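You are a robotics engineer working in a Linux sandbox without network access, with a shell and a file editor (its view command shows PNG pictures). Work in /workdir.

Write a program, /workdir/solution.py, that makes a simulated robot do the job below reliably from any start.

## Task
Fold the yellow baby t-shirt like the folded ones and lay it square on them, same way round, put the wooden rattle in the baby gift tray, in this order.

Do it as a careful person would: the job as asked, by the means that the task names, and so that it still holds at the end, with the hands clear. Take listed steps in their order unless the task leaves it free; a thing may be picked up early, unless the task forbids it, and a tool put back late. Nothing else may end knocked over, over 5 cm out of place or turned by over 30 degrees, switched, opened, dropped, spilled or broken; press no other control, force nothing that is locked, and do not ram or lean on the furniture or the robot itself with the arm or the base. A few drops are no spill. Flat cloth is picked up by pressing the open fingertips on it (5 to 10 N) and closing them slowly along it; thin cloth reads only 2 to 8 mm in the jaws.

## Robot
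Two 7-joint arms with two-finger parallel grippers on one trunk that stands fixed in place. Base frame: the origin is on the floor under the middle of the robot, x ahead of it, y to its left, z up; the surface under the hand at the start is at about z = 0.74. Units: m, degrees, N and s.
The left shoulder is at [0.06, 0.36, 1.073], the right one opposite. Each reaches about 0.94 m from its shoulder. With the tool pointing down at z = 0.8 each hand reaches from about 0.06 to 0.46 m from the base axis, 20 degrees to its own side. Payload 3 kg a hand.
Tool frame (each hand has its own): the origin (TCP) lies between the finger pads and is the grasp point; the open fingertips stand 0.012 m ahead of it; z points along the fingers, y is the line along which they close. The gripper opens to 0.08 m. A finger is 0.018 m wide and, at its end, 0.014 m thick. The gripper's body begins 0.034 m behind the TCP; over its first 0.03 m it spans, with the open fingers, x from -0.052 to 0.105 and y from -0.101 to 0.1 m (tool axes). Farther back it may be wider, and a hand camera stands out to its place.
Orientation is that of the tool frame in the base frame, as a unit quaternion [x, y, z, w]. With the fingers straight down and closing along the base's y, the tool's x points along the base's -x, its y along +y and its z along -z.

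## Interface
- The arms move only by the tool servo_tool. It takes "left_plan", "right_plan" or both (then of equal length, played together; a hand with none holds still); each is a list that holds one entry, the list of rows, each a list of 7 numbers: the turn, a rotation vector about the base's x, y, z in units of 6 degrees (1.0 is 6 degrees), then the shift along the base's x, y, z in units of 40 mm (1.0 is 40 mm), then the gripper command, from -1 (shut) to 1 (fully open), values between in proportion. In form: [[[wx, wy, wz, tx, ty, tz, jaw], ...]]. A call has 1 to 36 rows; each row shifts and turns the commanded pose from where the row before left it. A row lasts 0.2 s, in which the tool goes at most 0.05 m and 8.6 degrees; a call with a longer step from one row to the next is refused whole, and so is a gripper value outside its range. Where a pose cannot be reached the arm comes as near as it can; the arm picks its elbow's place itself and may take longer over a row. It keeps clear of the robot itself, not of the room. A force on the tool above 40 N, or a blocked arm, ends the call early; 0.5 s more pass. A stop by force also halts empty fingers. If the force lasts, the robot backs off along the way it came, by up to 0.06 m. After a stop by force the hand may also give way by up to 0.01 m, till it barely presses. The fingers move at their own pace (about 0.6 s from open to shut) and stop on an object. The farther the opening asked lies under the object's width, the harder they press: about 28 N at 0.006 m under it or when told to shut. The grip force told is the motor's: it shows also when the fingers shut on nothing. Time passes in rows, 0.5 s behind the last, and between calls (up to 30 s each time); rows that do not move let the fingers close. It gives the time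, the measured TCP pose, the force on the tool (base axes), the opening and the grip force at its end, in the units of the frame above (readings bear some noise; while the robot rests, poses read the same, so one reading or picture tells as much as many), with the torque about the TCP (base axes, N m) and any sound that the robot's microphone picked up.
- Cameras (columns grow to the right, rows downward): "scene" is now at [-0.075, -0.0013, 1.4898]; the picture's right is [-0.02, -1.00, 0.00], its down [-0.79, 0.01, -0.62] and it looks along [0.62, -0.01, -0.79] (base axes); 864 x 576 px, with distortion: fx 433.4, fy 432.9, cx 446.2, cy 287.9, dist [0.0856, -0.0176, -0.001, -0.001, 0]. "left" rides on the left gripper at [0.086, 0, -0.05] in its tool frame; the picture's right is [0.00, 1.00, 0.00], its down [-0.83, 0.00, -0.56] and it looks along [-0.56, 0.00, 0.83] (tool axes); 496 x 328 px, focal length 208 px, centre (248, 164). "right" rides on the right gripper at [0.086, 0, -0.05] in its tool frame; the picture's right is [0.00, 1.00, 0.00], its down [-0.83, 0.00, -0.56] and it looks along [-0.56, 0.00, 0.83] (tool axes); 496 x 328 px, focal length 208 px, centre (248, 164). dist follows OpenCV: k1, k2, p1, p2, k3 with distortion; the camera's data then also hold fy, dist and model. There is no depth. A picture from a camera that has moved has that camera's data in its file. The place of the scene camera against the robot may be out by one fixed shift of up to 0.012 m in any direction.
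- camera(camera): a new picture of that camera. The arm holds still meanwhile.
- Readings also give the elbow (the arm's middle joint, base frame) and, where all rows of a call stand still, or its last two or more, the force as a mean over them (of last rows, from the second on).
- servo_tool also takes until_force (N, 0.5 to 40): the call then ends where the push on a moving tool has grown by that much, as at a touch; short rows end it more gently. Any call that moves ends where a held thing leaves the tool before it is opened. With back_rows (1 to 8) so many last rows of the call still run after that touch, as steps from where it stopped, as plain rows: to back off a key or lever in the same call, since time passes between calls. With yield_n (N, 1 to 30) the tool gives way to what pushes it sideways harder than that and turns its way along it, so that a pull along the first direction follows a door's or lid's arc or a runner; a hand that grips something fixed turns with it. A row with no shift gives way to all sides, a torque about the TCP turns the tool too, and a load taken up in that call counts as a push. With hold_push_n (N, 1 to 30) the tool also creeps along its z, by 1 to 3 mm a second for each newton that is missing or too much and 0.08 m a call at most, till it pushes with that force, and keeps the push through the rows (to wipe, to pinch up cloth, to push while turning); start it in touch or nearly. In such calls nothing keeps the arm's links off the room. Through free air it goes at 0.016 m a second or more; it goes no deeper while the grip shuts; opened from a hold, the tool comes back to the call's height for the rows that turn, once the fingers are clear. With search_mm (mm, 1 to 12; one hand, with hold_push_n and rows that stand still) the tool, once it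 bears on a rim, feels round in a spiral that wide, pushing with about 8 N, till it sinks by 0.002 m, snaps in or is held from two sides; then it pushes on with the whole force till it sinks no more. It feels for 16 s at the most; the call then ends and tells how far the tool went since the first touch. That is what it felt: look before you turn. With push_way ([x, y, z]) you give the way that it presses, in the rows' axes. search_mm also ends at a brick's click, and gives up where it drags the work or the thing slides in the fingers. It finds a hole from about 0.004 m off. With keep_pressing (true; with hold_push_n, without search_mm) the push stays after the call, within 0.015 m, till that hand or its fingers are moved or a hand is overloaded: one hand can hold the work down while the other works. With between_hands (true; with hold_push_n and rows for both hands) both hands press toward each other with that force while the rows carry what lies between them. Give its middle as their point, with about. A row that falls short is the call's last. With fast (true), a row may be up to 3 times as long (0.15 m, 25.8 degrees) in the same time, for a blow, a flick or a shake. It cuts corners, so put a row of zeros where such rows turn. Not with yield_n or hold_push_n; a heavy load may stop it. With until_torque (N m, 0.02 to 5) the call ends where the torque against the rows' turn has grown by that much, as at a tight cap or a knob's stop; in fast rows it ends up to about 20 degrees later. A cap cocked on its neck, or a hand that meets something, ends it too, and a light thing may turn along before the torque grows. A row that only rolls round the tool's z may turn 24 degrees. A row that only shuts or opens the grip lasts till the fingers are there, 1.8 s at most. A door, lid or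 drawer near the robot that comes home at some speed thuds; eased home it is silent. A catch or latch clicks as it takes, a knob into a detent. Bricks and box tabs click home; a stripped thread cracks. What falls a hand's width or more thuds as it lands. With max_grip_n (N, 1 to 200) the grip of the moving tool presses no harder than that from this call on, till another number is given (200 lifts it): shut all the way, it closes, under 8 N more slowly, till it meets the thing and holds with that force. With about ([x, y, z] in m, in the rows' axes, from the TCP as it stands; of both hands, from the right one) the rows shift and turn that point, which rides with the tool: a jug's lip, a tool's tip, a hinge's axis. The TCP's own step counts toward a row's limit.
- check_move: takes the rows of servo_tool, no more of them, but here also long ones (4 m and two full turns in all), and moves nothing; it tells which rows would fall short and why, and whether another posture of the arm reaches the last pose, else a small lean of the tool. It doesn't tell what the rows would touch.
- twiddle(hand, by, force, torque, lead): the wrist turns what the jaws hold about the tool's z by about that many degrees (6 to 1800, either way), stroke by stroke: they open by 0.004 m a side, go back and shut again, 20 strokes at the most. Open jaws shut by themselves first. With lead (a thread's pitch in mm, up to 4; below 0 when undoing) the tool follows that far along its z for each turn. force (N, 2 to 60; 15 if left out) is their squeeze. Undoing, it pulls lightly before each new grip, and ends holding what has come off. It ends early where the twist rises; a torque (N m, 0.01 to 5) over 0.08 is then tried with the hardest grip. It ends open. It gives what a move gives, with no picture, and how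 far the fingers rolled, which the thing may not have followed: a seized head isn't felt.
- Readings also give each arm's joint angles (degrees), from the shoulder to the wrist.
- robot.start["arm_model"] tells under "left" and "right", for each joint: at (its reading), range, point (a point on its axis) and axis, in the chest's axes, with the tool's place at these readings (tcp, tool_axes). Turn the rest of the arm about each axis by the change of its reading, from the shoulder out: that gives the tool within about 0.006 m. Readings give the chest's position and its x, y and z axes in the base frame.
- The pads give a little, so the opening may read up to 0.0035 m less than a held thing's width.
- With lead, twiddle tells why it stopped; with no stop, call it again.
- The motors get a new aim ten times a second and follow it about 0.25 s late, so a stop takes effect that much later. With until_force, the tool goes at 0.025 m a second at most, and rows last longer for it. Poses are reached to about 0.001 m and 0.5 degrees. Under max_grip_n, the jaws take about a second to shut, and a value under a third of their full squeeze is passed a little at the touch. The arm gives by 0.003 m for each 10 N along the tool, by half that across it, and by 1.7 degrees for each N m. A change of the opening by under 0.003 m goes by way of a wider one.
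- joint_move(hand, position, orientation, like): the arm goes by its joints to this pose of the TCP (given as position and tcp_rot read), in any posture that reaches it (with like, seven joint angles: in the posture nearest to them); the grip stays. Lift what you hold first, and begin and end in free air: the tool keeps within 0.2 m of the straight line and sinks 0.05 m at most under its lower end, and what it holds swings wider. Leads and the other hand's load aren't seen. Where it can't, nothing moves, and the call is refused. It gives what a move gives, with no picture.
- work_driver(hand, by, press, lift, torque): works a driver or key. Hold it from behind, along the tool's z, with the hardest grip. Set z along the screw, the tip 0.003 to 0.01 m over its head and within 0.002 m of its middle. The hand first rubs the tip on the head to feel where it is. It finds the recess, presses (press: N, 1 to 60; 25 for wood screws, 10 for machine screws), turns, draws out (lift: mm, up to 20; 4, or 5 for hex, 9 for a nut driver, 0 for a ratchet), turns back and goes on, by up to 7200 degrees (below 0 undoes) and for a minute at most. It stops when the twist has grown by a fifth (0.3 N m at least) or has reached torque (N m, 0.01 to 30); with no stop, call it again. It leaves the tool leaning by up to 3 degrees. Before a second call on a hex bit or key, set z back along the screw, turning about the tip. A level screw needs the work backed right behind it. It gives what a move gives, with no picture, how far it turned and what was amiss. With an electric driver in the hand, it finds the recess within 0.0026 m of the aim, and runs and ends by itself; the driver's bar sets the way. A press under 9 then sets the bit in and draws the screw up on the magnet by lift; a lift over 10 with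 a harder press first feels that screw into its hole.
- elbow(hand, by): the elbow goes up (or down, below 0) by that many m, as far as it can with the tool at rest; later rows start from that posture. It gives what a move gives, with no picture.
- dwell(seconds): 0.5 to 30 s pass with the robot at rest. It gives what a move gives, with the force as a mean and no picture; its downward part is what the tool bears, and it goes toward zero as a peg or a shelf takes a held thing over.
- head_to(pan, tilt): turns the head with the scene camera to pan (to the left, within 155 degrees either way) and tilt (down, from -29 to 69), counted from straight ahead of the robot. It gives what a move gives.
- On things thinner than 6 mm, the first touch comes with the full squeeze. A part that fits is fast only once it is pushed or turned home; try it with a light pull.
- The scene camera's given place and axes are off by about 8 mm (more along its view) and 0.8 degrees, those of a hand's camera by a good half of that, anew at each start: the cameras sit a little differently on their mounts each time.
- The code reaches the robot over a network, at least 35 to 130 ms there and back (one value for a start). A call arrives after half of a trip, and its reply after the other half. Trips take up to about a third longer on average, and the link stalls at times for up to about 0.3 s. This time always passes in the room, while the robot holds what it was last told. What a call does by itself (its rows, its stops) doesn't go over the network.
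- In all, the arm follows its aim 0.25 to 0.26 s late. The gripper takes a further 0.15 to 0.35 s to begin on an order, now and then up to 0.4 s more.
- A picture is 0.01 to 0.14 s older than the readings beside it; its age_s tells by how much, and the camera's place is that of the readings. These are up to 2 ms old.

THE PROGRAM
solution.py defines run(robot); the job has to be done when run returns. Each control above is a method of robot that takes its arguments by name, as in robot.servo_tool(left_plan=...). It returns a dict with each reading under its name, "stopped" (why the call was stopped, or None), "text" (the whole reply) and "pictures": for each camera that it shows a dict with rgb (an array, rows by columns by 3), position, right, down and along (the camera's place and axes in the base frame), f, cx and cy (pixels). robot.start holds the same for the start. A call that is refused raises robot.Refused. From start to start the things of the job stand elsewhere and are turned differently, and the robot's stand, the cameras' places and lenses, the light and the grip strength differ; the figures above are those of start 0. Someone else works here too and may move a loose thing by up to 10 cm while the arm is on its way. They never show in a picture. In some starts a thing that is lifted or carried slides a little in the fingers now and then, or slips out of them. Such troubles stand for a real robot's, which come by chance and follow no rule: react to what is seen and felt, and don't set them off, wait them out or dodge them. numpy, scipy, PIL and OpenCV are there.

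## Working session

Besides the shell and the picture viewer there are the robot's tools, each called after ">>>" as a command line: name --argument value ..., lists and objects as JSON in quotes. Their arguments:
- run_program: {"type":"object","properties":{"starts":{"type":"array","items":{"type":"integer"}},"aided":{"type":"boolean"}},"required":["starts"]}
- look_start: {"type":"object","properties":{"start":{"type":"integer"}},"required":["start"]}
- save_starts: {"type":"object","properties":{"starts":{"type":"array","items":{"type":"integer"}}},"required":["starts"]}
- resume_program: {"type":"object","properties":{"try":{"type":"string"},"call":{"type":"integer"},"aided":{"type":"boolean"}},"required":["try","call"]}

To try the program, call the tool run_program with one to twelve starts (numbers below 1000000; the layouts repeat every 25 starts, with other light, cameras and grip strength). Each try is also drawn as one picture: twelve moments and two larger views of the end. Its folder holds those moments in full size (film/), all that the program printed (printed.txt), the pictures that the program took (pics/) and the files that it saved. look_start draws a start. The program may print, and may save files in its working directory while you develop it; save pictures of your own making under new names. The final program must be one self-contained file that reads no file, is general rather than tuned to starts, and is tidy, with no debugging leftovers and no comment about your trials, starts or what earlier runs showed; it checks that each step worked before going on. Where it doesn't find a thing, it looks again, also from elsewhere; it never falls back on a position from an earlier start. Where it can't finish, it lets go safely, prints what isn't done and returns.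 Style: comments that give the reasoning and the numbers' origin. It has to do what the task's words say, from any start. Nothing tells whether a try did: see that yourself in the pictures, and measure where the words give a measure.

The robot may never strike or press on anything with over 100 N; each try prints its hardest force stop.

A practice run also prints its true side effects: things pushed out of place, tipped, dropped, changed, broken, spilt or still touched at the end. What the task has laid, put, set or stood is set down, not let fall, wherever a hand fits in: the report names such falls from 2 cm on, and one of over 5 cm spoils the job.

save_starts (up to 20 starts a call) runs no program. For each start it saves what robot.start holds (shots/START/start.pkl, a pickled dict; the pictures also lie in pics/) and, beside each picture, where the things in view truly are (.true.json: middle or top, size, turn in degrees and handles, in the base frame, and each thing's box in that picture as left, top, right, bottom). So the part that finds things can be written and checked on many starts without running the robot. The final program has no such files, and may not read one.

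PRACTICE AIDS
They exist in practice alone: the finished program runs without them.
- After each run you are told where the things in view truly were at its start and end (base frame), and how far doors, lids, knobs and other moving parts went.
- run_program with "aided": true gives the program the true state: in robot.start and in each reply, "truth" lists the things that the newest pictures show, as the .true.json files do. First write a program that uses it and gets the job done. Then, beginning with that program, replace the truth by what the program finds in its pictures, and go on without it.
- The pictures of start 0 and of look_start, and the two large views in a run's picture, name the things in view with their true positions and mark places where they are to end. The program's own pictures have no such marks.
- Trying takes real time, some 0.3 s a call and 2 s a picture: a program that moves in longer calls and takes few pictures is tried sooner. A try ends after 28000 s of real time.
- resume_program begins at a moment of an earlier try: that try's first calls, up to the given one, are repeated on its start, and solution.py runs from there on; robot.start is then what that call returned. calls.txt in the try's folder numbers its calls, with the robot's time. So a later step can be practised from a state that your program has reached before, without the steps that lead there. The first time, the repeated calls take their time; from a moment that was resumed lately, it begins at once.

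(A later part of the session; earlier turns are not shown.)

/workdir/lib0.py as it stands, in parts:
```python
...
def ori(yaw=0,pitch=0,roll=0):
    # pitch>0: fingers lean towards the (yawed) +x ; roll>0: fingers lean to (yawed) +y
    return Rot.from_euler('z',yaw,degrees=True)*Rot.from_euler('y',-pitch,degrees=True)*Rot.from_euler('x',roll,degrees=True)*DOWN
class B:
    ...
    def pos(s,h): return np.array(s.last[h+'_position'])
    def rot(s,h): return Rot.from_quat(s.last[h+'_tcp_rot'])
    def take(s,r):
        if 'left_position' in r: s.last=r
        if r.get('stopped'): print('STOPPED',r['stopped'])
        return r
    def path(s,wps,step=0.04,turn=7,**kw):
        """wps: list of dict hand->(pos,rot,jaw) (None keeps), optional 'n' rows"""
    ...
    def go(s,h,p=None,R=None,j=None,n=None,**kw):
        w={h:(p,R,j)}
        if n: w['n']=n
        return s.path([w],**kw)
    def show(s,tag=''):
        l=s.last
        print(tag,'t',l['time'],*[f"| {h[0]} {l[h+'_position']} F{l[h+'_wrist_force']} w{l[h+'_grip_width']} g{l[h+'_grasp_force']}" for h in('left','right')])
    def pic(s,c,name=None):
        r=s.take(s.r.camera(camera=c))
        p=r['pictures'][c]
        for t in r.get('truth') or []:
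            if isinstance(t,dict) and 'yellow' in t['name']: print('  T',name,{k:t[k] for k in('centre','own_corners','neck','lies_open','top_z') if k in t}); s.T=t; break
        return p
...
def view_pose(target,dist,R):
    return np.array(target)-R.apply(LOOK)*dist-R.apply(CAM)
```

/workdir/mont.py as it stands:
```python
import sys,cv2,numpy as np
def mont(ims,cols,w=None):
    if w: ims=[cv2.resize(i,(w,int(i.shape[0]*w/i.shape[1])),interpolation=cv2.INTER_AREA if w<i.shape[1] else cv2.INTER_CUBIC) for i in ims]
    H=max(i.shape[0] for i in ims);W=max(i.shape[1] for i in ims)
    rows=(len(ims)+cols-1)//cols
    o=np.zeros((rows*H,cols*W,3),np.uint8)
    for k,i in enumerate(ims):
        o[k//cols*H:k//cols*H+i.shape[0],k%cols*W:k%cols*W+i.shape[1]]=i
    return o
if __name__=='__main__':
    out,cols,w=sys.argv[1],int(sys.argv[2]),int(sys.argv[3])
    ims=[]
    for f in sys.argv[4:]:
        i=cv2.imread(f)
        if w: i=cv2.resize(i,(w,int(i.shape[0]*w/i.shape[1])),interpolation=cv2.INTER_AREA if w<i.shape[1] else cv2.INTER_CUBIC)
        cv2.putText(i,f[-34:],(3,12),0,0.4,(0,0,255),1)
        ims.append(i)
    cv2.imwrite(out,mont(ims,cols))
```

View /workdir/v/a.jpg

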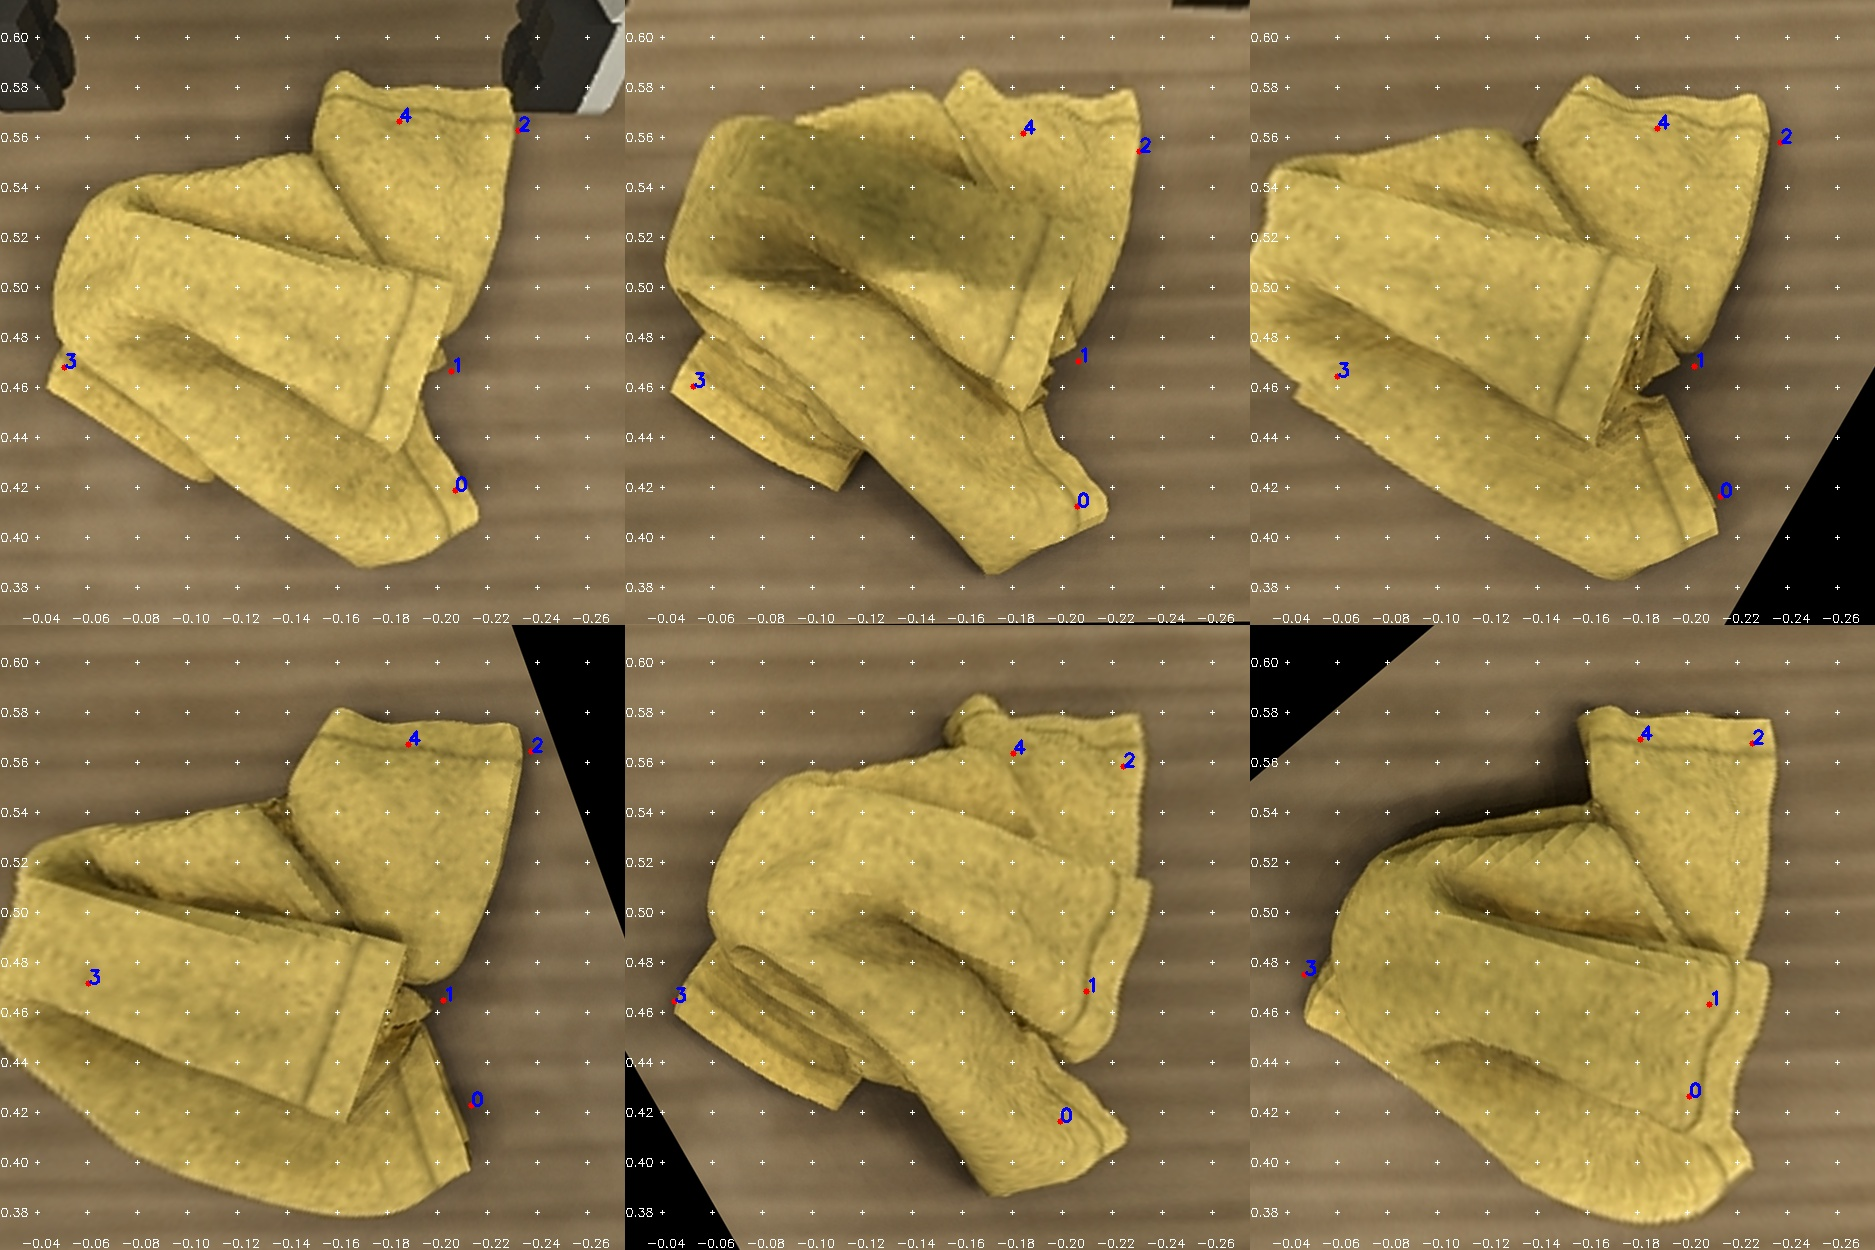

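```bash
cd /workdir; cat >> lib0.py <<'E'
def J(w): return w/0.04-1
def pinch(b,h,push=7,n=8):
    p=b.pos(h); z=b.rot(h).apply([0,0,1])
    b.go(h,p+np.array([0,0,-0.03]),n=6,until_force=4); b.show('touch')
    b.path([{h:(),'n':3},{h:(None,None,-1),'n':n},{h:(),'n':2}],hold_push_n=push); b.show('pinched')
E
cat > e2.py <<'E'
def run(robot):
    b=B(robot)
    t0=time.time()
    R=ori(-30)
    A=np.array([0.563,-0.212,0]); Bp=np.array([0.456,-0.068,0]); Z=np.array([0,0,1.])
    b.path([{'left':(Bp+Z*0.86,R,J(0.045)),'right':(A+Z*0.86,R,J(0.045))}]); b.show('above')
    b.path([{'left':(Bp+Z*0.77,R),'right':(A+Z*0.77,R),'step':0.02}]); b.show('low')
    b.pic('left');b.pic('right')
    pinch(b,'left'); pinch(b,'right'); print(time.time()-t0)
    b.pic('left');b.pic('right')
    b.path([{'left':(Bp+Z*0.85,),'right':(A+Z*0.85,),'step':0.02}]); b.show('lift');b.pic('scene')
    b.path([{'left':([0.5,-0.03,1.0],ori(-15)),'right':([0.56,-0.27,1.0],ori(-15)),'step':0.03}]); b.show('lift');b.pic('scene')
    b.path([{'left':([0.55,0.0,1.15],ori(0)),'right':([0.55,-0.3,1.15],ori(0)),'step':0.03}]); b.show('lift');b.pic('scene')
    b.path([{'left':([0.55,0.025,1.15],ori(0)),'right':([0.55,-0.325,1.15],ori(0)),'step':0.01}]); b.show('lift');b.pic('scene')
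    print(time.time()-t0)
E
cat lib0.py e2.py > solution.py
```

```text
(no output)
```

>>> run_program --starts '[0]' --aided true

```text
start 0: the program ran to its end; ended at 25 s after 18 calls; force stops 0; side effects: bg tee is still touched; picture: runs/004_start0/film.png
truly, at the start (base frame, m): yellow baby t-shirt middle [0.489, -0.143, 0.761], its own corners (two of the hem, then the upper outer ends) [[0.415, -0.211, 0.742], [0.467, -0.204, 0.761], [0.567, -0.237, 0.743], [0.467, -0.045, 0.741]], the middle of its top edge [0.569, -0.186, 0.748], 26% lying open; wooden rattle middle [0.734, 0.141, 0.76], turned -70.0 degrees; tray top [0.482, 0.197, 0.745], turned -91.0 degrees; folded baby t-shirt middle [0.537, 0.195, 0.775], turned -90.0 degrees; long lavender rose middle [0.696, 0.368, 0.754], turned 180.0 degrees; folded baby t-shirt middle [0.537, 0.194, 0.755], turned -91.0 degrees; short lavender rose middle [0.574, 0.412, 0.754], turned 0.0 degrees; long lavender rose middle [0.696, 0.457, 0.754], turned 180.0 degrees; baby gift tray middle [0.482, 0.197, 0.751], turned -91.0 degrees; handle peg middle [0.565, -0.531, 0.771], turned -90.0 degrees; short lavender rose middle [0.574, 0.502, 0.754], turned 0.0 degrees; peg block middle [0.565, -0.555, 0.757], turned -90.0 degrees; handle peg middle [0.565, -0.579, 0.771], turned -90.0 degrees; short divider middle [0.675, -0.555, 0.768], turned 0.0 degrees; long divider middle [0.75, -0.519, 0.768], turned 0.0 degrees; short lavender rose middle [0.575, 0.562, 0.754], turned 0.0 degrees
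truly, at the end (base frame, m): yellow baby t-shirt middle [0.543, -0.157, 1.07], its own corners (two of the hem, then the upper outer ends) [[0.549, -0.043, 0.902], [0.511, -0.29, 0.929], [0.566, -0.326, 1.137], [0.545, 0.025, 1.134]], the middle of its top edge [0.566, -0.158, 1.073], 20% lying open; wooden rattle middle [0.734, 0.141, 0.76], turned -70.0 degrees; tray top [0.482, 0.197, 0.745], turned -91.0 degrees; folded baby t-shirt middle [0.537, 0.195, 0.775], turned -90.0 degrees; handle peg middle [0.565, -0.531, 0.771], turned -90.0 degrees; folded baby t-shirt middle [0.537, 0.194, 0.755], turned -91.0 degrees; baby gift tray middle [0.482, 0.197, 0.751], turned -91.0 degrees
0451 g0.1
pinched t 11.9 | l [0.4602, -0.0682, 0.7566] F[-0.5, -0.5, 6.3] w0.0047 g27.8 | r [0.5617, -0.2113, 0.7707] F[0.1, 0.4, 0.5] w0.0451 g0.1
STOPPED stopped in row 5 (right hand): the force on the tool changed by as much as was asked; the commanded pose now lies on the row's line, as far along as the tool got
touch t 13.6 | l [0.46, -0.0684, 0.7575] F[0.4, -0.3, 2.6] w0.0047 g28.6 | r [0.5628, -0.2114, 0.7556] F[0.2, 0.2, 2.0] w0.045 g0.2
pinched t 18.0 | l [0.46, -0.0683, 0.7575] F[-0.2, -0.2, 2.0] w0.0047 g28.2 | r [0.5631, -0.2118, 0.755] F[-0.7, 1.7, 6.5] w0.0041 g28.3
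56.412880420684814
  T None {'centre': [0.489, -0.135, 0.757], 'own_corners': [[0.397, -0.178, 0.745], [0.469, -0.201, 0.762], [0.575, -0.22, 0.74], [0.456, -0.065, 0.741]], 'neck': [0.557, -0.204, 0.74], 'lies_open': 0.24, 'top_z': 0.792}
  T None {'centre': [0.489, -0.135, 0.757], 'own_corners': [[0.397, -0.178, 0.745], [0.469, -0.201, 0.762], [0.575, -0.22, 0.74], [0.456, -0.065, 0.741]], 'neck': [0.557, -0.204, 0.74], 'lies_open': 0.24, 'top_z': 0.792}
lift t 19.4 | l [0.4591, -0.0701, 0.8007] F[-0.5, -0.5, -0.8] w0.0047 g28.1 | r [0.5624, -0.212, 0.8086] F[-0.7, -0.8, -0.9] w0.0041 g28.0
  T None {'centre': [0.49, -0.139, 0.775], 'own_corners': [[0.395, -0.181, 0.742], [0.485, -0.209, 0.752], [0.575, -0.22, 0.794], [0.455, -0.066, 0.785]], 'neck': [0.551, -0.204, 0.786], 'lies_open': 0.24, 'top_z': 0.82}
lift t 21.5 | l [0.4992, -0.0265, 1.0008] F[-0.5, 1.2, -0.6] w0.004 g28.1 | r [0.5568, -0.2706, 1.0007] F[0.7, -0.7, -0.9] w0.004 g28.2
  T None {'centre': [0.516, -0.15, 0.888], 'own_corners': [[0.487, -0.028, 0.742], [0.499, -0.253, 0.765], [0.571, -0.276, 0.986], [0.495, -0.024, 0.985]], 'neck': [0.597, -0.183, 0.908], 'lies_open': 0.29, 'top_z': 1.007}
lift t 23.7 | l [0.5483, -0.0026, 1.1515] F[-0.5, 0.7, -0.4] w0.0039 g28.6 | r [0.5525, -0.3011, 1.1481] F[-0.1, -0.2, -0.6] w0.004 g28.0
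  T None {'centre': [0.544, -0.158, 1.05], 'own_corners': [[0.563, -0.041, 0.888], [0.52, -0.289, 0.913], [0.568, -0.303, 1.133], [0.543, -0.001, 1.135]], 'neck': [0.594, -0.168, 1.056], 'lies_open': 0.26, 'top_z': 1.157}
lift t 25.0 | l [0.5501, 0.0244, 1.1503] F[0.8, -1.2, 1.1] w0.0039 g27.6 | r [0.5503, -0.3243, 1.1517] F[-0.1, 1.9, 0.3] w0.004 g28.0
  T None {'centre': [0.543, -0.157, 1.07], 'own_corners': [[0.548, -0.043, 0.902], [0.511, -0.29, 0.929], [0.566, -0.326, 1.137], [0.545, 0.025, 1.134]], 'neck': [0.571, -0.159, 1.074], 'lies_open': 0.21, 'top_z': 1.156}
90.90960812568665
```

```bash
cd /workdir; d=$(ls -d runs/* | tail -1); cat $d/printed.txt | cut -c1-230; cat $d/calls.txt | tr '\n' ';'; python3 mont.py v/a.jpg 3 660 $(ls $d/pics/*.png | tail -n +4)
```

```text
above t 2.8 | l [0.4546, -0.0655, 0.8598] F[-0.6, -0.1, 0.5] w0.0451 g0.1 | r [0.564, -0.2114, 0.8592] F[0.3, 0.1, 0.4] w0.0451 g0.2
low t 5.0 | l [0.4603, -0.0686, 0.7721] F[0.4, -0.9, 0.8] w0.0451 g0.1 | r [0.5618, -0.2112, 0.7705] F[0.0, 0.2, 0.5] w0.0451 g0.0
  T None {'centre': [0.488, -0.142, 0.759], 'own_corners': [[0.414, -0.208, 0.743], [0.466, -0.204, 0.762], [0.567, -0.237, 0.743], [0.467, -0.045, 0.741]], 'neck': [0.569, -0.186, 0.748], 'lies_open': 0.27, 'top_z': 0.797}
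  T None {'centre': [0.487, -0.142, 0.759], 'own_corners': [[0.414, -0.208, 0.743], [0.466, -0.204, 0.762], [0.567, -0.237, 0.743], [0.467, -0.045, 0.741]], 'neck': [0.569, -0.186, 0.748], 'lies_open': 0.27, 'top_z': 0.797}
STOPPED stopped in row 5 (left hand): the force on the tool changed by as much as was asked; the commanded pose now lies on the row's line, as far along as the tool got
touch t 6.8 | l [0.4601, -0.0671, 0.7584] F[0.1, 0.4, 2.3] w0.0448 g0.0 | r [0.5617, -0.2112, 0.7707] F[-0.2, -0.2, -0.8] w0.0451 g0.1
pinched t 11.9 | l [0.4602, -0.0682, 0.7566] F[-0.5, -0.5, 6.3] w0.0047 g27.8 | r [0.5617, -0.2113, 0.7707] F[0.1, 0.4, 0.5] w0.0451 g0.1
STOPPED stopped in row 5 (right hand): the force on the tool changed by as much as was asked; the commanded pose now lies on the row's line, as far along as the tool got
touch t 13.6 | l [0.46, -0.0684, 0.7575] F[0.4, -0.3, 2.6] w0.0047 g28.6 | r [0.5628, -0.2114, 0.7556] F[0.2, 0.2, 2.0] w0.045 g0.2
pinched t 18.0 | l [0.46, -0.0683, 0.7575] F[-0.2, -0.2, 2.0] w0.0047 g28.2 | r [0.5631, -0.2118, 0.755] F[-0.7, 1.7, 6.5] w0.0041 g28.3
56.412880420684814
  T None {'centre': [0.489, -0.135, 0.757], 'own_corners': [[0.397, -0.178, 0.745], [0.469, -0.201, 0.762], [0.575, -0.22, 0.74], [0.456, -0.065, 0.741]], 'neck': [0.557, -0.204, 0.74], 'lies_open': 0.24, 'top_z': 0.792}
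  T None {'centre': [0.489, -0.135, 0.757], 'own_corners': [[0.397, -0.178, 0.745], [0.469, -0.201, 0.762], [0.575, -0.22, 0.74], [0.456, -0.065, 0.741]], 'neck': [0.557, -0.204, 0.74], 'lies_open': 0.24, 'top_z': 0.792}
lift t 19.4 | l [0.4591, -0.0701, 0.8007] F[-0.5, -0.5, -0.8] w0.0047 g28.1 | r [0.5624, -0.212, 0.8086] F[-0.7, -0.8, -0.9] w0.0041 g28.0
  T None {'centre': [0.49, -0.139, 0.775], 'own_corners': [[0.395, -0.181, 0.742], [0.485, -0.209, 0.752], [0.575, -0.22, 0.794], [0.455, -0.066, 0.785]], 'neck': [0.551, -0.204, 0.786], 'lies_open': 0.24, 'top_z': 0.82}
lift t 21.5 | l [0.4992, -0.0265, 1.0008] F[-0.5, 1.2, -0.6] w0.004 g28.1 | r [0.5568, -0.2706, 1.0007] F[0.7, -0.7, -0.9] w0.004 g28.2
  T None {'centre': [0.516, -0.15, 0.888], 'own_corners': [[0.487, -0.028, 0.742], [0.499, -0.253, 0.765], [0.571, -0.276, 0.986], [0.495, -0.024, 0.985]], 'neck': [0.597, -0.183, 0.908], 'lies_open': 0.29, 'top_z': 1.007}
lift t 23.7 | l [0.5483, -0.0026, 1.1515] F[-0.5, 0.7, -0.4] w0.0039 g28.6 | r [0.5525, -0.3011, 1.1481] F[-0.1, -0.2, -0.6] w0.004 g28.0
  T None {'centre': [0.544, -0.158, 1.05], 'own_corners': [[0.563, -0.041, 0.888], [0.52, -0.289, 0.913], [0.568, -0.303, 1.133], [0.543, -0.001, 1.135]], 'neck': [0.594, -0.168, 1.056], 'lies_open': 0.26, 'top_z': 1.157}
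lift t 25.0 | l [0.5501, 0.0244, 1.1503] F[0.8, -1.2, 1.1] w0.0039 g27.6 | r [0.5503, -0.3243, 1.1517] F[-0.1, 1.9, 0.3] w0.004 g28.0
  T None {'centre': [0.543, -0.157, 1.07], 'own_corners': [[0.548, -0.043, 0.902], [0.511, -0.29, 0.929], [0.566, -0.326, 1.137], [0.545, 0.025, 1.134]], 'neck': [0.571, -0.159, 1.074], 'lies_open': 0.21, 'top_z': 1.156}
90.90960812568665
1 2.8 s servo_tool;2 5.0 s servo_tool;3 5.0 s camera;4 5.2 s camera;5 6.8 s servo_tool;6 11.9 s servo_tool;7 13.6 s servo_tool;8 18.0 s servo_tool;9 18.1 s camera;10 18.2 s camera;11 19.4 s servo_tool;12 19.5 s camera;13 21.5 s servo_tool;14 21.6 s camera;15 23.7 s servo_tool;16 23.8 s camera;17 25.0 s servo_tool;18 25.1 s camera;
```

View /workdir/v/a.jpg

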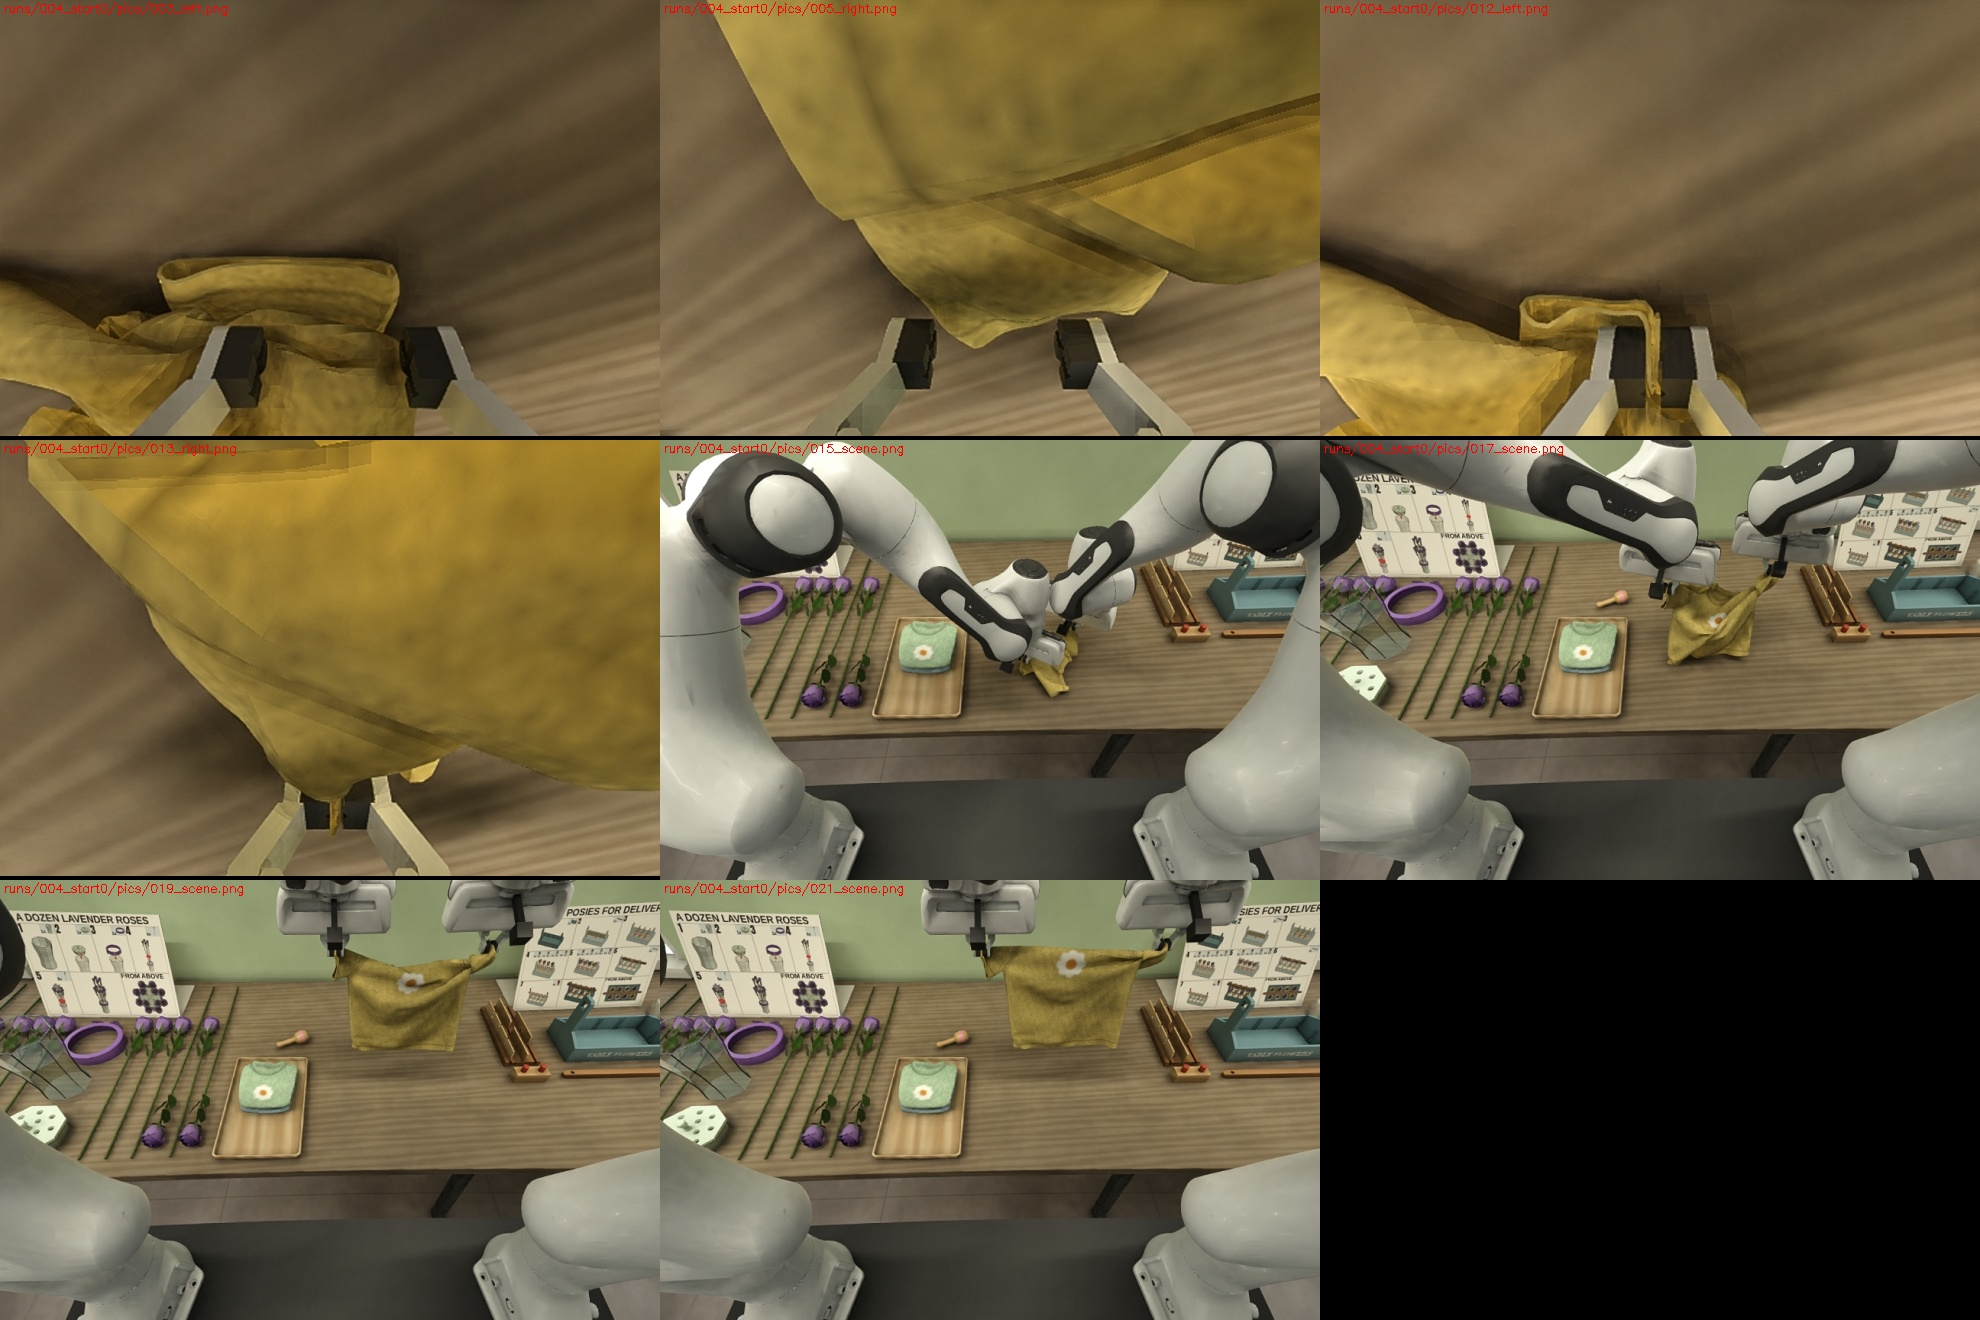

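```bash
cd /workdir; python3 - <<'E'
s=open('lib0.py').read()
s=s.replace("""        if r.get('stopped'): print('STOPPED',r['stopped'])
""","""        if r.get('stopped') and 'as was asked' not in r['stopped']: print('STOPPED',r['stopped'])
        for l in r['text'].split('\\n'):
            if not l.startswith(('left_','right_','time','chest','head pan','taken','left joints','right joints')) and 'as was asked' not in l: print('  TXT',l[:400])
""")
open('lib0.py','w').write(s)
E
cat > e3.py <<'E'
def run(robot):
    b=B(robot)
    t0=time.time()
    RL=ori(-30); RR=ori(175)
    A=np.array([0.563,-0.222,0]); Bp=np.array([0.456,-0.066,0]); Z=np.array([0,0,1.])
    b.path([{'right':(A+Z*0.86,ori(90),J(0.04))},{'right':(A+Z*0.84,RR,J(0.04))},{'right':(A+Z*0.77,),'step':0.02}]); b.show('above')
    b.pic('right')
    pinch(b,'right'); b.pic('right')
    b.path([{'right':(A+[0.02,-0.03,0.79],),'step':0.02}])
    b.path([{'left':(Bp+Z*0.86,RL,J(0.04))},{'left':(Bp+Z*0.77,),'step':0.02}]); b.show('low')
    b.pic('left')
    pinch(b,'left'); b.pic('left')
    b.path([{'left':([0.47,-0.05,0.85],ori(-40)),'right':([0.58,-0.26,0.86],ori(160)),'step':0.02},
      {'left':([0.55,-0.03,1.0],ori(-70)),'right':([0.58,-0.29,1.0],ori(120)),'step':0.03},
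      {'left':([0.62,-0.03,1.1],ori(-90)),'right':([0.62,-0.37,1.1],ori(90)),'step':0.03}]); b.show('lift');b.pic('scene')
    for k in range(4):
        b.path([{'left':(b.pos('left')+[0,0.006,0],),'right':(b.pos('right')+[0,-0.006,0],)},{'left':(),'n':4}]); b.show('stretch');b.pic('scene')
        if abs(b.last['left_wrist_force'][1]-b.last['right_wrist_force'][1])>8: break
    b.pic('left');b.pic('right')
    yl,yr=b.pos('left')[1]-0.003,b.pos('right')[1]+0.003
    W=lambda x,z,st=0.03:{'left':([x,yl,z],),'right':([x,yr,z],),'step':st}
    b.path([W(0.68,1.02),W(0.66,0.98),W(0.45,0.79),W(0.40,0.765,0.02)]); b.show('laid'); b.pic('scene')
    b.path([{'left':(None,None,J(0.04)),'right':(None,None,J(0.04)),'n':3},{'left':(),'n':2},W(0.39,0.85),{'left':([0.45,0.3,1.0],ori(-30)),'right':([0.45,-0.45,1.0],ori(30))}]);b.pic('scene')
    R=ori(0,-34)
    b.go('right',view_pose([0.55,-0.2,0.74],0.4,R),R,1); b.pic('right')
    print(time.time()-t0)
E
cat > last.sh <<'E'
cd /workdir; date; d=$(ls -d runs/* | tail -1); echo $d; cat $d/printed.txt | cut -c1-${CUT:-230}; cat $d/calls.txt | sed 's/servo_tool/S/;s/ s / /;s/camera/C/' | tr '\n' ';'; python3 mont.py v/a.jpg ${COLS:-4} ${W:-496} $(ls $d/pics/*.png | tail -n +${1:-4})
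E
cat lib0.py e3.py > solution.py
```

```text
(no output)
```

>>> run_program --starts '[0]' --aided true

```text
start 0: the program ran to its end; ended at 60 s after 29 calls; force stops 0; side effects: none; picture: runs/005_start0/film.png
truly, at the start (base frame, m): yellow baby t-shirt middle [0.489, -0.143, 0.761], its own corners (two of the hem, then the upper outer ends) [[0.415, -0.211, 0.742], [0.467, -0.204, 0.761], [0.567, -0.237, 0.743], [0.467, -0.045, 0.741]], the middle of its top edge [0.569, -0.186, 0.748], 26% lying open; wooden rattle middle [0.734, 0.141, 0.76], turned -70.0 degrees; tray top [0.482, 0.197, 0.745], turned -91.0 degrees; folded baby t-shirt middle [0.537, 0.195, 0.775], turned -90.0 degrees; long lavender rose middle [0.696, 0.368, 0.754], turned 180.0 degrees; folded baby t-shirt middle [0.537, 0.194, 0.755], turned -91.0 degrees; short lavender rose middle [0.574, 0.412, 0.754], turned 0.0 degrees; long lavender rose middle [0.696, 0.457, 0.754], turned 180.0 degrees; baby gift tray middle [0.482, 0.197, 0.751], turned -91.0 degrees; handle peg middle [0.565, -0.531, 0.771], turned -90.0 degrees; short lavender rose middle [0.574, 0.502, 0.754], turned 0.0 degrees; peg block middle [0.565, -0.555, 0.757], turned -90.0 degrees; handle peg middle [0.565, -0.579, 0.771], turned -90.0 degrees; short divider middle [0.675, -0.555, 0.768], turned 0.0 degrees; long divider middle [0.75, -0.519, 0.768], turned 0.0 degrees; short lavender rose middle [0.575, 0.562, 0.754], turned 0.0 degrees
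truly, at the end (base frame, m): yellow baby t-shirt middle [0.417, -0.217, 0.753], its own corners (two of the hem, then the upper outer ends) [[0.545, -0.182, 0.742], [0.449, -0.328, 0.741], [0.403, -0.4, 0.743], [0.421, -0.03, 0.741]], the middle of its top edge [0.488, -0.221, 0.753], 43% lying open; wooden rattle middle [0.734, 0.141, 0.76], turned -70.0 degrees; tray top [0.482, 0.197, 0.745], turned -91.0 degrees; folded baby t-shirt middle [0.537, 0.195, 0.775], turned -90.0 degrees; long lavender rose middle [0.696, 0.368, 0.754], turned 180.0 degrees; baby gift tray middle [0.482, 0.197, 0.751], turned -91.0 degrees; folded baby t-shirt middle [0.537, 0.194, 0.755], turned -91.0 degrees; long lavender rose middle [0.696, 0.457, 0.754], turned 180.0 degrees; short lavender rose middle [0.574, 0.412, 0.754], turned 0.0 degrees; short lavender rose middle [0.574, 0.502, 0.754], turned 0.0 degrees; short lavender rose middle [0.575, 0.562, 0.754], turned 0.0 degrees; handle peg middle [0.565, -0.531, 0.771], turned -90.0 degrees; long divider middle [0.75, -0.519, 0.768], turned 0.0 degrees
wn_corners': [[0.572, -0.189, 0.897], [0.6, -0.325, 1.007], [0.618, -0.384, 1.085], [0.629, -0.049, 1.074]], 'neck': [0.671, -0.226, 1.0], 'lies_open': 0.3, 'top_z': 1.099}
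stretch t 44.8 | l [0.6193, -0.0178, 1.0965] F[-0.9, -1.1, 0.8] w0.0034 g4.6 | r [0.6187, -0.3824, 1.0988] F[-0.2, 0.1, -0.4] w0.0041 g5.2
  T None {'centre': [0.618, -0.217, 1.04], 'own_corners': [[0.575, -0.188, 0.905], [0.6, -0.322, 1.008], [0.617, -0.39, 1.085], [0.629, -0.043, 1.074]], 'neck': [0.669, -0.222, 1.004], 'lies_open': 0.31, 'top_z': 1.099}
stretch t 46.6 | l [0.619, -0.0121, 1.0962] F[1.1, 0.5, 0.0] w0.0034 g5.2 | r [0.6192, -0.3881, 1.0997] F[0.3, 0.1, 0.0] w0.0041 g5.4
  T None {'centre': [0.618, -0.216, 1.048], 'own_corners': [[0.582, -0.187, 0.913], [0.603, -0.32, 1.009], [0.618, -0.396, 1.086], [0.628, -0.037, 1.073]], 'neck': [0.655, -0.219, 1.001], 'lies_open': 0.29, 'top_z': 1.1}
stretch t 48.3 | l [0.6189, -0.0054, 1.0964] F[-0.7, -1.7, 0.0] w0.0034 g5.2 | r [0.6195, -0.3932, 1.0995] F[0.7, 0.4, 0.0] w0.0041 g5.1
  T None {'centre': [0.619, -0.215, 1.056], 'own_corners': [[0.586, -0.179, 0.923], [0.605, -0.316, 1.013], [0.618, -0.401, 1.086], [0.626, -0.03, 1.072]], 'neck': [0.646, -0.216, 1.005], 'lies_open': 0.27, 'top_z': 1.1}
  T None {'centre': [0.618, -0.215, 1.056], 'own_corners': [[0.585, -0.18, 0.923], [0.605, -0.316, 1.013], [0.618, -0.401, 1.086], [0.626, -0.03, 1.072]], 'neck': [0.646, -0.216, 1.005], 'lies_open': 0.27, 'top_z': 1.1}
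  T None {'centre': [0.618, -0.215, 1.056], 'own_corners': [[0.584, -0.18, 0.923], [0.606, -0.316, 1.013], [0.618, -0.401, 1.086], [0.626, -0.03, 1.072]], 'neck': [0.646, -0.216, 1.005], 'lies_open': 0.27, 'top_z': 1.1}
laid t 53.0 | l [0.4011, -0.0094, 0.767] F[0.6, -1.0, 0.5] w0.0034 g4.8 | r [0.4001, -0.39, 0.7652] F[-0.8, 0.7, 1.1] w0.0041 g5.4
  T None {'centre': [0.422, -0.216, 0.755], 'own_corners': [[0.545, -0.181, 0.743], [0.449, -0.328, 0.741], [0.399, -0.398, 0.751], [0.415, -0.03, 0.745]], 'neck': [0.488, -0.218, 0.752], 'lies_open': 0.38, 'top_z': 0.798}
  T None {'centre': [0.417, -0.217, 0.753], 'own_corners': [[0.545, -0.182, 0.742], [0.449, -0.328, 0.741], [0.403, -0.4, 0.743], [0.421, -0.03, 0.741]], 'neck': [0.488, -0.221, 0.753], 'lies_open': 0.43, 'top_z': 0.788}
  T None {'centre': [0.417, -0.217, 0.753], 'own_corners': [[0.545, -0.182, 0.742], [0.449, -0.328, 0.741], [0.403, -0.4, 0.743], [0.421, -0.03, 0.741]], 'neck': [0.488, -0.221, 0.753], 'lies_open': 0.43, 'top_z': 0.788}
197.96623992919922
```

```bash
bash /workdir/last.sh | head -40
```

```text
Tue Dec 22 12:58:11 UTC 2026
runs/005_start0
above t 6.6 | l [0.5839, 0.2941, 1.059] F[0.0, 0.8, 0.4] w0.08 g0.1 | r [0.563, -0.2219, 0.7715] F[0.7, 0.1, 0.3] w0.0402 g0.1
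  T None {'centre': [0.489, -0.143, 0.761], 'own_corners': [[0.415, -0.211, 0.742], [0.467, -0.204, 0.761], [0.567, -0.238, 0.743], [0.467, -0.045, 0.741]], 'neck': [0.569, -0.186, 0.747], 'lies_open': 0.26, 'top_z': 0.802}
touch t 8.3 | l [0.5837, 0.2941, 1.059] F[1.2, 0.6, -0.6] w0.08 g0.1 | r [0.5634, -0.2207, 0.7577] F[0.0, -0.4, 2.4] w0.0401 g0.0
pinched t 22.3 | l [0.5838, 0.2941, 1.059] F[-0.4, 0.5, 0.0] w0.08 g0.0 | r [0.5633, -0.2212, 0.7568] F[-0.2, 2.3, 7.4] w0.0042 g5.7
  T None {'centre': [0.494, -0.15, 0.76], 'own_corners': [[0.412, -0.21, 0.742], [0.469, -0.211, 0.761], [0.572, -0.223, 0.743], [0.477, -0.049, 0.741]], 'neck': [0.569, -0.202, 0.741], 'lies_open': 0.26, 'top_z': 0.8}
low t 27.4 | l [0.458, -0.0687, 0.7703] F[0.2, -0.3, 0.2] w0.04 g0.0 | r [0.5804, -0.254, 0.7864] F[-0.6, 0.1, 0.2] w0.0041 g5.6
  T None {'centre': [0.505, -0.165, 0.76], 'own_corners': [[0.405, -0.205, 0.742], [0.486, -0.231, 0.768], [0.589, -0.256, 0.773], [0.489, -0.055, 0.742]], 'neck': [0.568, -0.217, 0.746], 'lies_open': 0.29, 'top_z': 0.791}
touch t 29.1 | l [0.4584, -0.0684, 0.7552] F[0.2, 0.4, 2.0] w0.04 g0.1 | r [0.5804, -0.254, 0.7864] F[-0.4, 0.2, -0.3] w0.0041 g5.5
pinched t 37.5 | l [0.4585, -0.0692, 0.7547] F[-1.1, 0.2, 6.7] w0.0041 g5.7 | r [0.5803, -0.2541, 0.7864] F[-0.6, 0.8, 0.1] w0.0041 g5.5
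  T None {'centre': [0.506, -0.164, 0.76], 'own_corners': [[0.404, -0.202, 0.742], [0.486, -0.231, 0.768], [0.589, -0.256, 0.773], [0.485, -0.068, 0.741]], 'neck': [0.568, -0.217, 0.746], 'lies_open': 0.28, 'top_z': 0.792}
lift t 41.4 | l [0.6195, -0.0305, 1.0972] F[-0.6, -1.4, -0.4] w0.0034 g5.5 | r [0.6178, -0.3709, 1.0997] F[0.4, 1.4, -1.5] w0.0041 g5.1
  T None {'centre': [0.617, -0.218, 1.028], 'own_corners': [[0.58, -0.189, 0.889], [0.598, -0.326, 1.006], [0.617, -0.379, 1.086], [0.63, -0.055, 1.075]], 'neck': [0.672, -0.229, 0.994], 'lies_open': 0.3, 'top_z': 1.099}
stretch t 43.1 | l [0.6194, -0.0244, 1.0966] F[-0.9, 0.0, -0.3] w0.0034 g4.4 | r [0.6192, -0.3766, 1.0989] F[0.8, 0.3, -0.7] w0.0041 g5.3
  T None {'centre': [0.618, -0.217, 1.034], 'own_corners': [[0.572, -0.189, 0.897], [0.6, -0.325, 1.007], [0.618, -0.384, 1.085], [0.629, -0.049, 1.074]], 'neck': [0.671, -0.226, 1.0], 'lies_open': 0.3, 'top_z': 1.099}
stretch t 44.8 | l [0.6193, -0.0178, 1.0965] F[-0.9, -1.1, 0.8] w0.0034 g4.6 | r [0.6187, -0.3824, 1.0988] F[-0.2, 0.1, -0.4] w0.0041 g5.2
  T None {'centre': [0.618, -0.217, 1.04], 'own_corners': [[0.575, -0.188, 0.905], [0.6, -0.322, 1.008], [0.617, -0.39, 1.085], [0.629, -0.043, 1.074]], 'neck': [0.669, -0.222, 1.004], 'lies_open': 0.31, 'top_z': 1.099}
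stretch t 46.6 | l [0.619, -0.0121, 1.0962] F[1.1, 0.5, 0.0] w0.0034 g5.2 | r [0.6192, -0.3881, 1.0997] F[0.3, 0.1, 0.0] w0.0041 g5.4
  T None {'centre': [0.618, -0.216, 1.048], 'own_corners': [[0.582, -0.187, 0.913], [0.603, -0.32, 1.009], [0.618, -0.396, 1.086], [0.628, -0.037, 1.073]], 'neck': [0.655, -0.219, 1.001], 'lies_open': 0.29, 'top_z': 1.1}
stretch t 48.3 | l [0.6189, -0.0054, 1.0964] F[-0.7, -1.7, 0.0] w0.0034 g5.2 | r [0.6195, -0.3932, 1.0995] F[0.7, 0.4, 0.0] w0.0041 g5.1
  T None {'centre': [0.619, -0.215, 1.056], 'own_corners': [[0.586, -0.179, 0.923], [0.605, -0.316, 1.013], [0.618, -0.401, 1.086], [0.626, -0.03, 1.072]], 'neck': [0.646, -0.216, 1.005], 'lies_open': 0.27, 'top_z': 1.1}
  T None {'centre': [0.618, -0.215, 1.056], 'own_corners': [[0.585, -0.18, 0.923], [0.605, -0.316, 1.013], [0.618, -0.401, 1.086], [0.626, -0.03, 1.072]], 'neck': [0.646, -0.216, 1.005], 'lies_open': 0.27, 'top_z': 1.1}
  T None {'centre': [0.618, -0.215, 1.056], 'own_corners': [[0.584, -0.18, 0.923], [0.606, -0.316, 1.013], [0.618, -0.401, 1.086], [0.626, -0.03, 1.072]], 'neck': [0.646, -0.216, 1.005], 'lies_open': 0.27, 'top_z': 1.1}
laid t 53.0 | l [0.4011, -0.0094, 0.767] F[0.6, -1.0, 0.5] w0.0034 g4.8 | r [0.4001, -0.39, 0.7652] F[-0.8, 0.7, 1.1] w0.0041 g5.4
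  T None {'centre': [0.422, -0.216, 0.755], 'own_corners': [[0.545, -0.181, 0.743], [0.449, -0.328, 0.741], [0.399, -0.398, 0.751], [0.415, -0.03, 0.745]], 'neck': [0.488, -0.218, 0.752], 'lies_open': 0.38, 'top_z': 0.798}
  T None {'centre': [0.417, -0.217, 0.753], 'own_corners': [[0.545, -0.182, 0.742], [0.449, -0.328, 0.741], [0.403, -0.4, 0.743], [0.421, -0.03, 0.741]], 'neck': [0.488, -0.221, 0.753], 'lies_open': 0.43, 'top_z': 0.788}
  T None {'centre': [0.417, -0.217, 0.753], 'own_corners': [[0.545, -0.182, 0.742], [0.449, -0.328, 0.741], [0.403, -0.4, 0.743], [0.421, -0.03, 0.741]], 'neck': [0.488, -0.221, 0.753], 'lies_open': 0.43, 'top_z': 0.788}
197.96623992919922
1 6.6 S;2 6.7 C;3 8.3 S;4 22.3 S;5 22.4 C;6 23.6 S;7 27.4 S;8 27.5 C;9 29.1 S;10 37.5 S;11 37.6 C;12 41.4 S;13 41.5 C;14 43.1 S;15 43.2 C;16 44.8 S;17 44.9 C;18 46.6 S;19 46.7 C;20 48.3 S;21 48.4 C;22 48.5 C;23 48.6 C;24 53.0 S;25 53.2 C;26 57.8 S;27 57.9 C;28 60.1 S;29 60.2 C;
```

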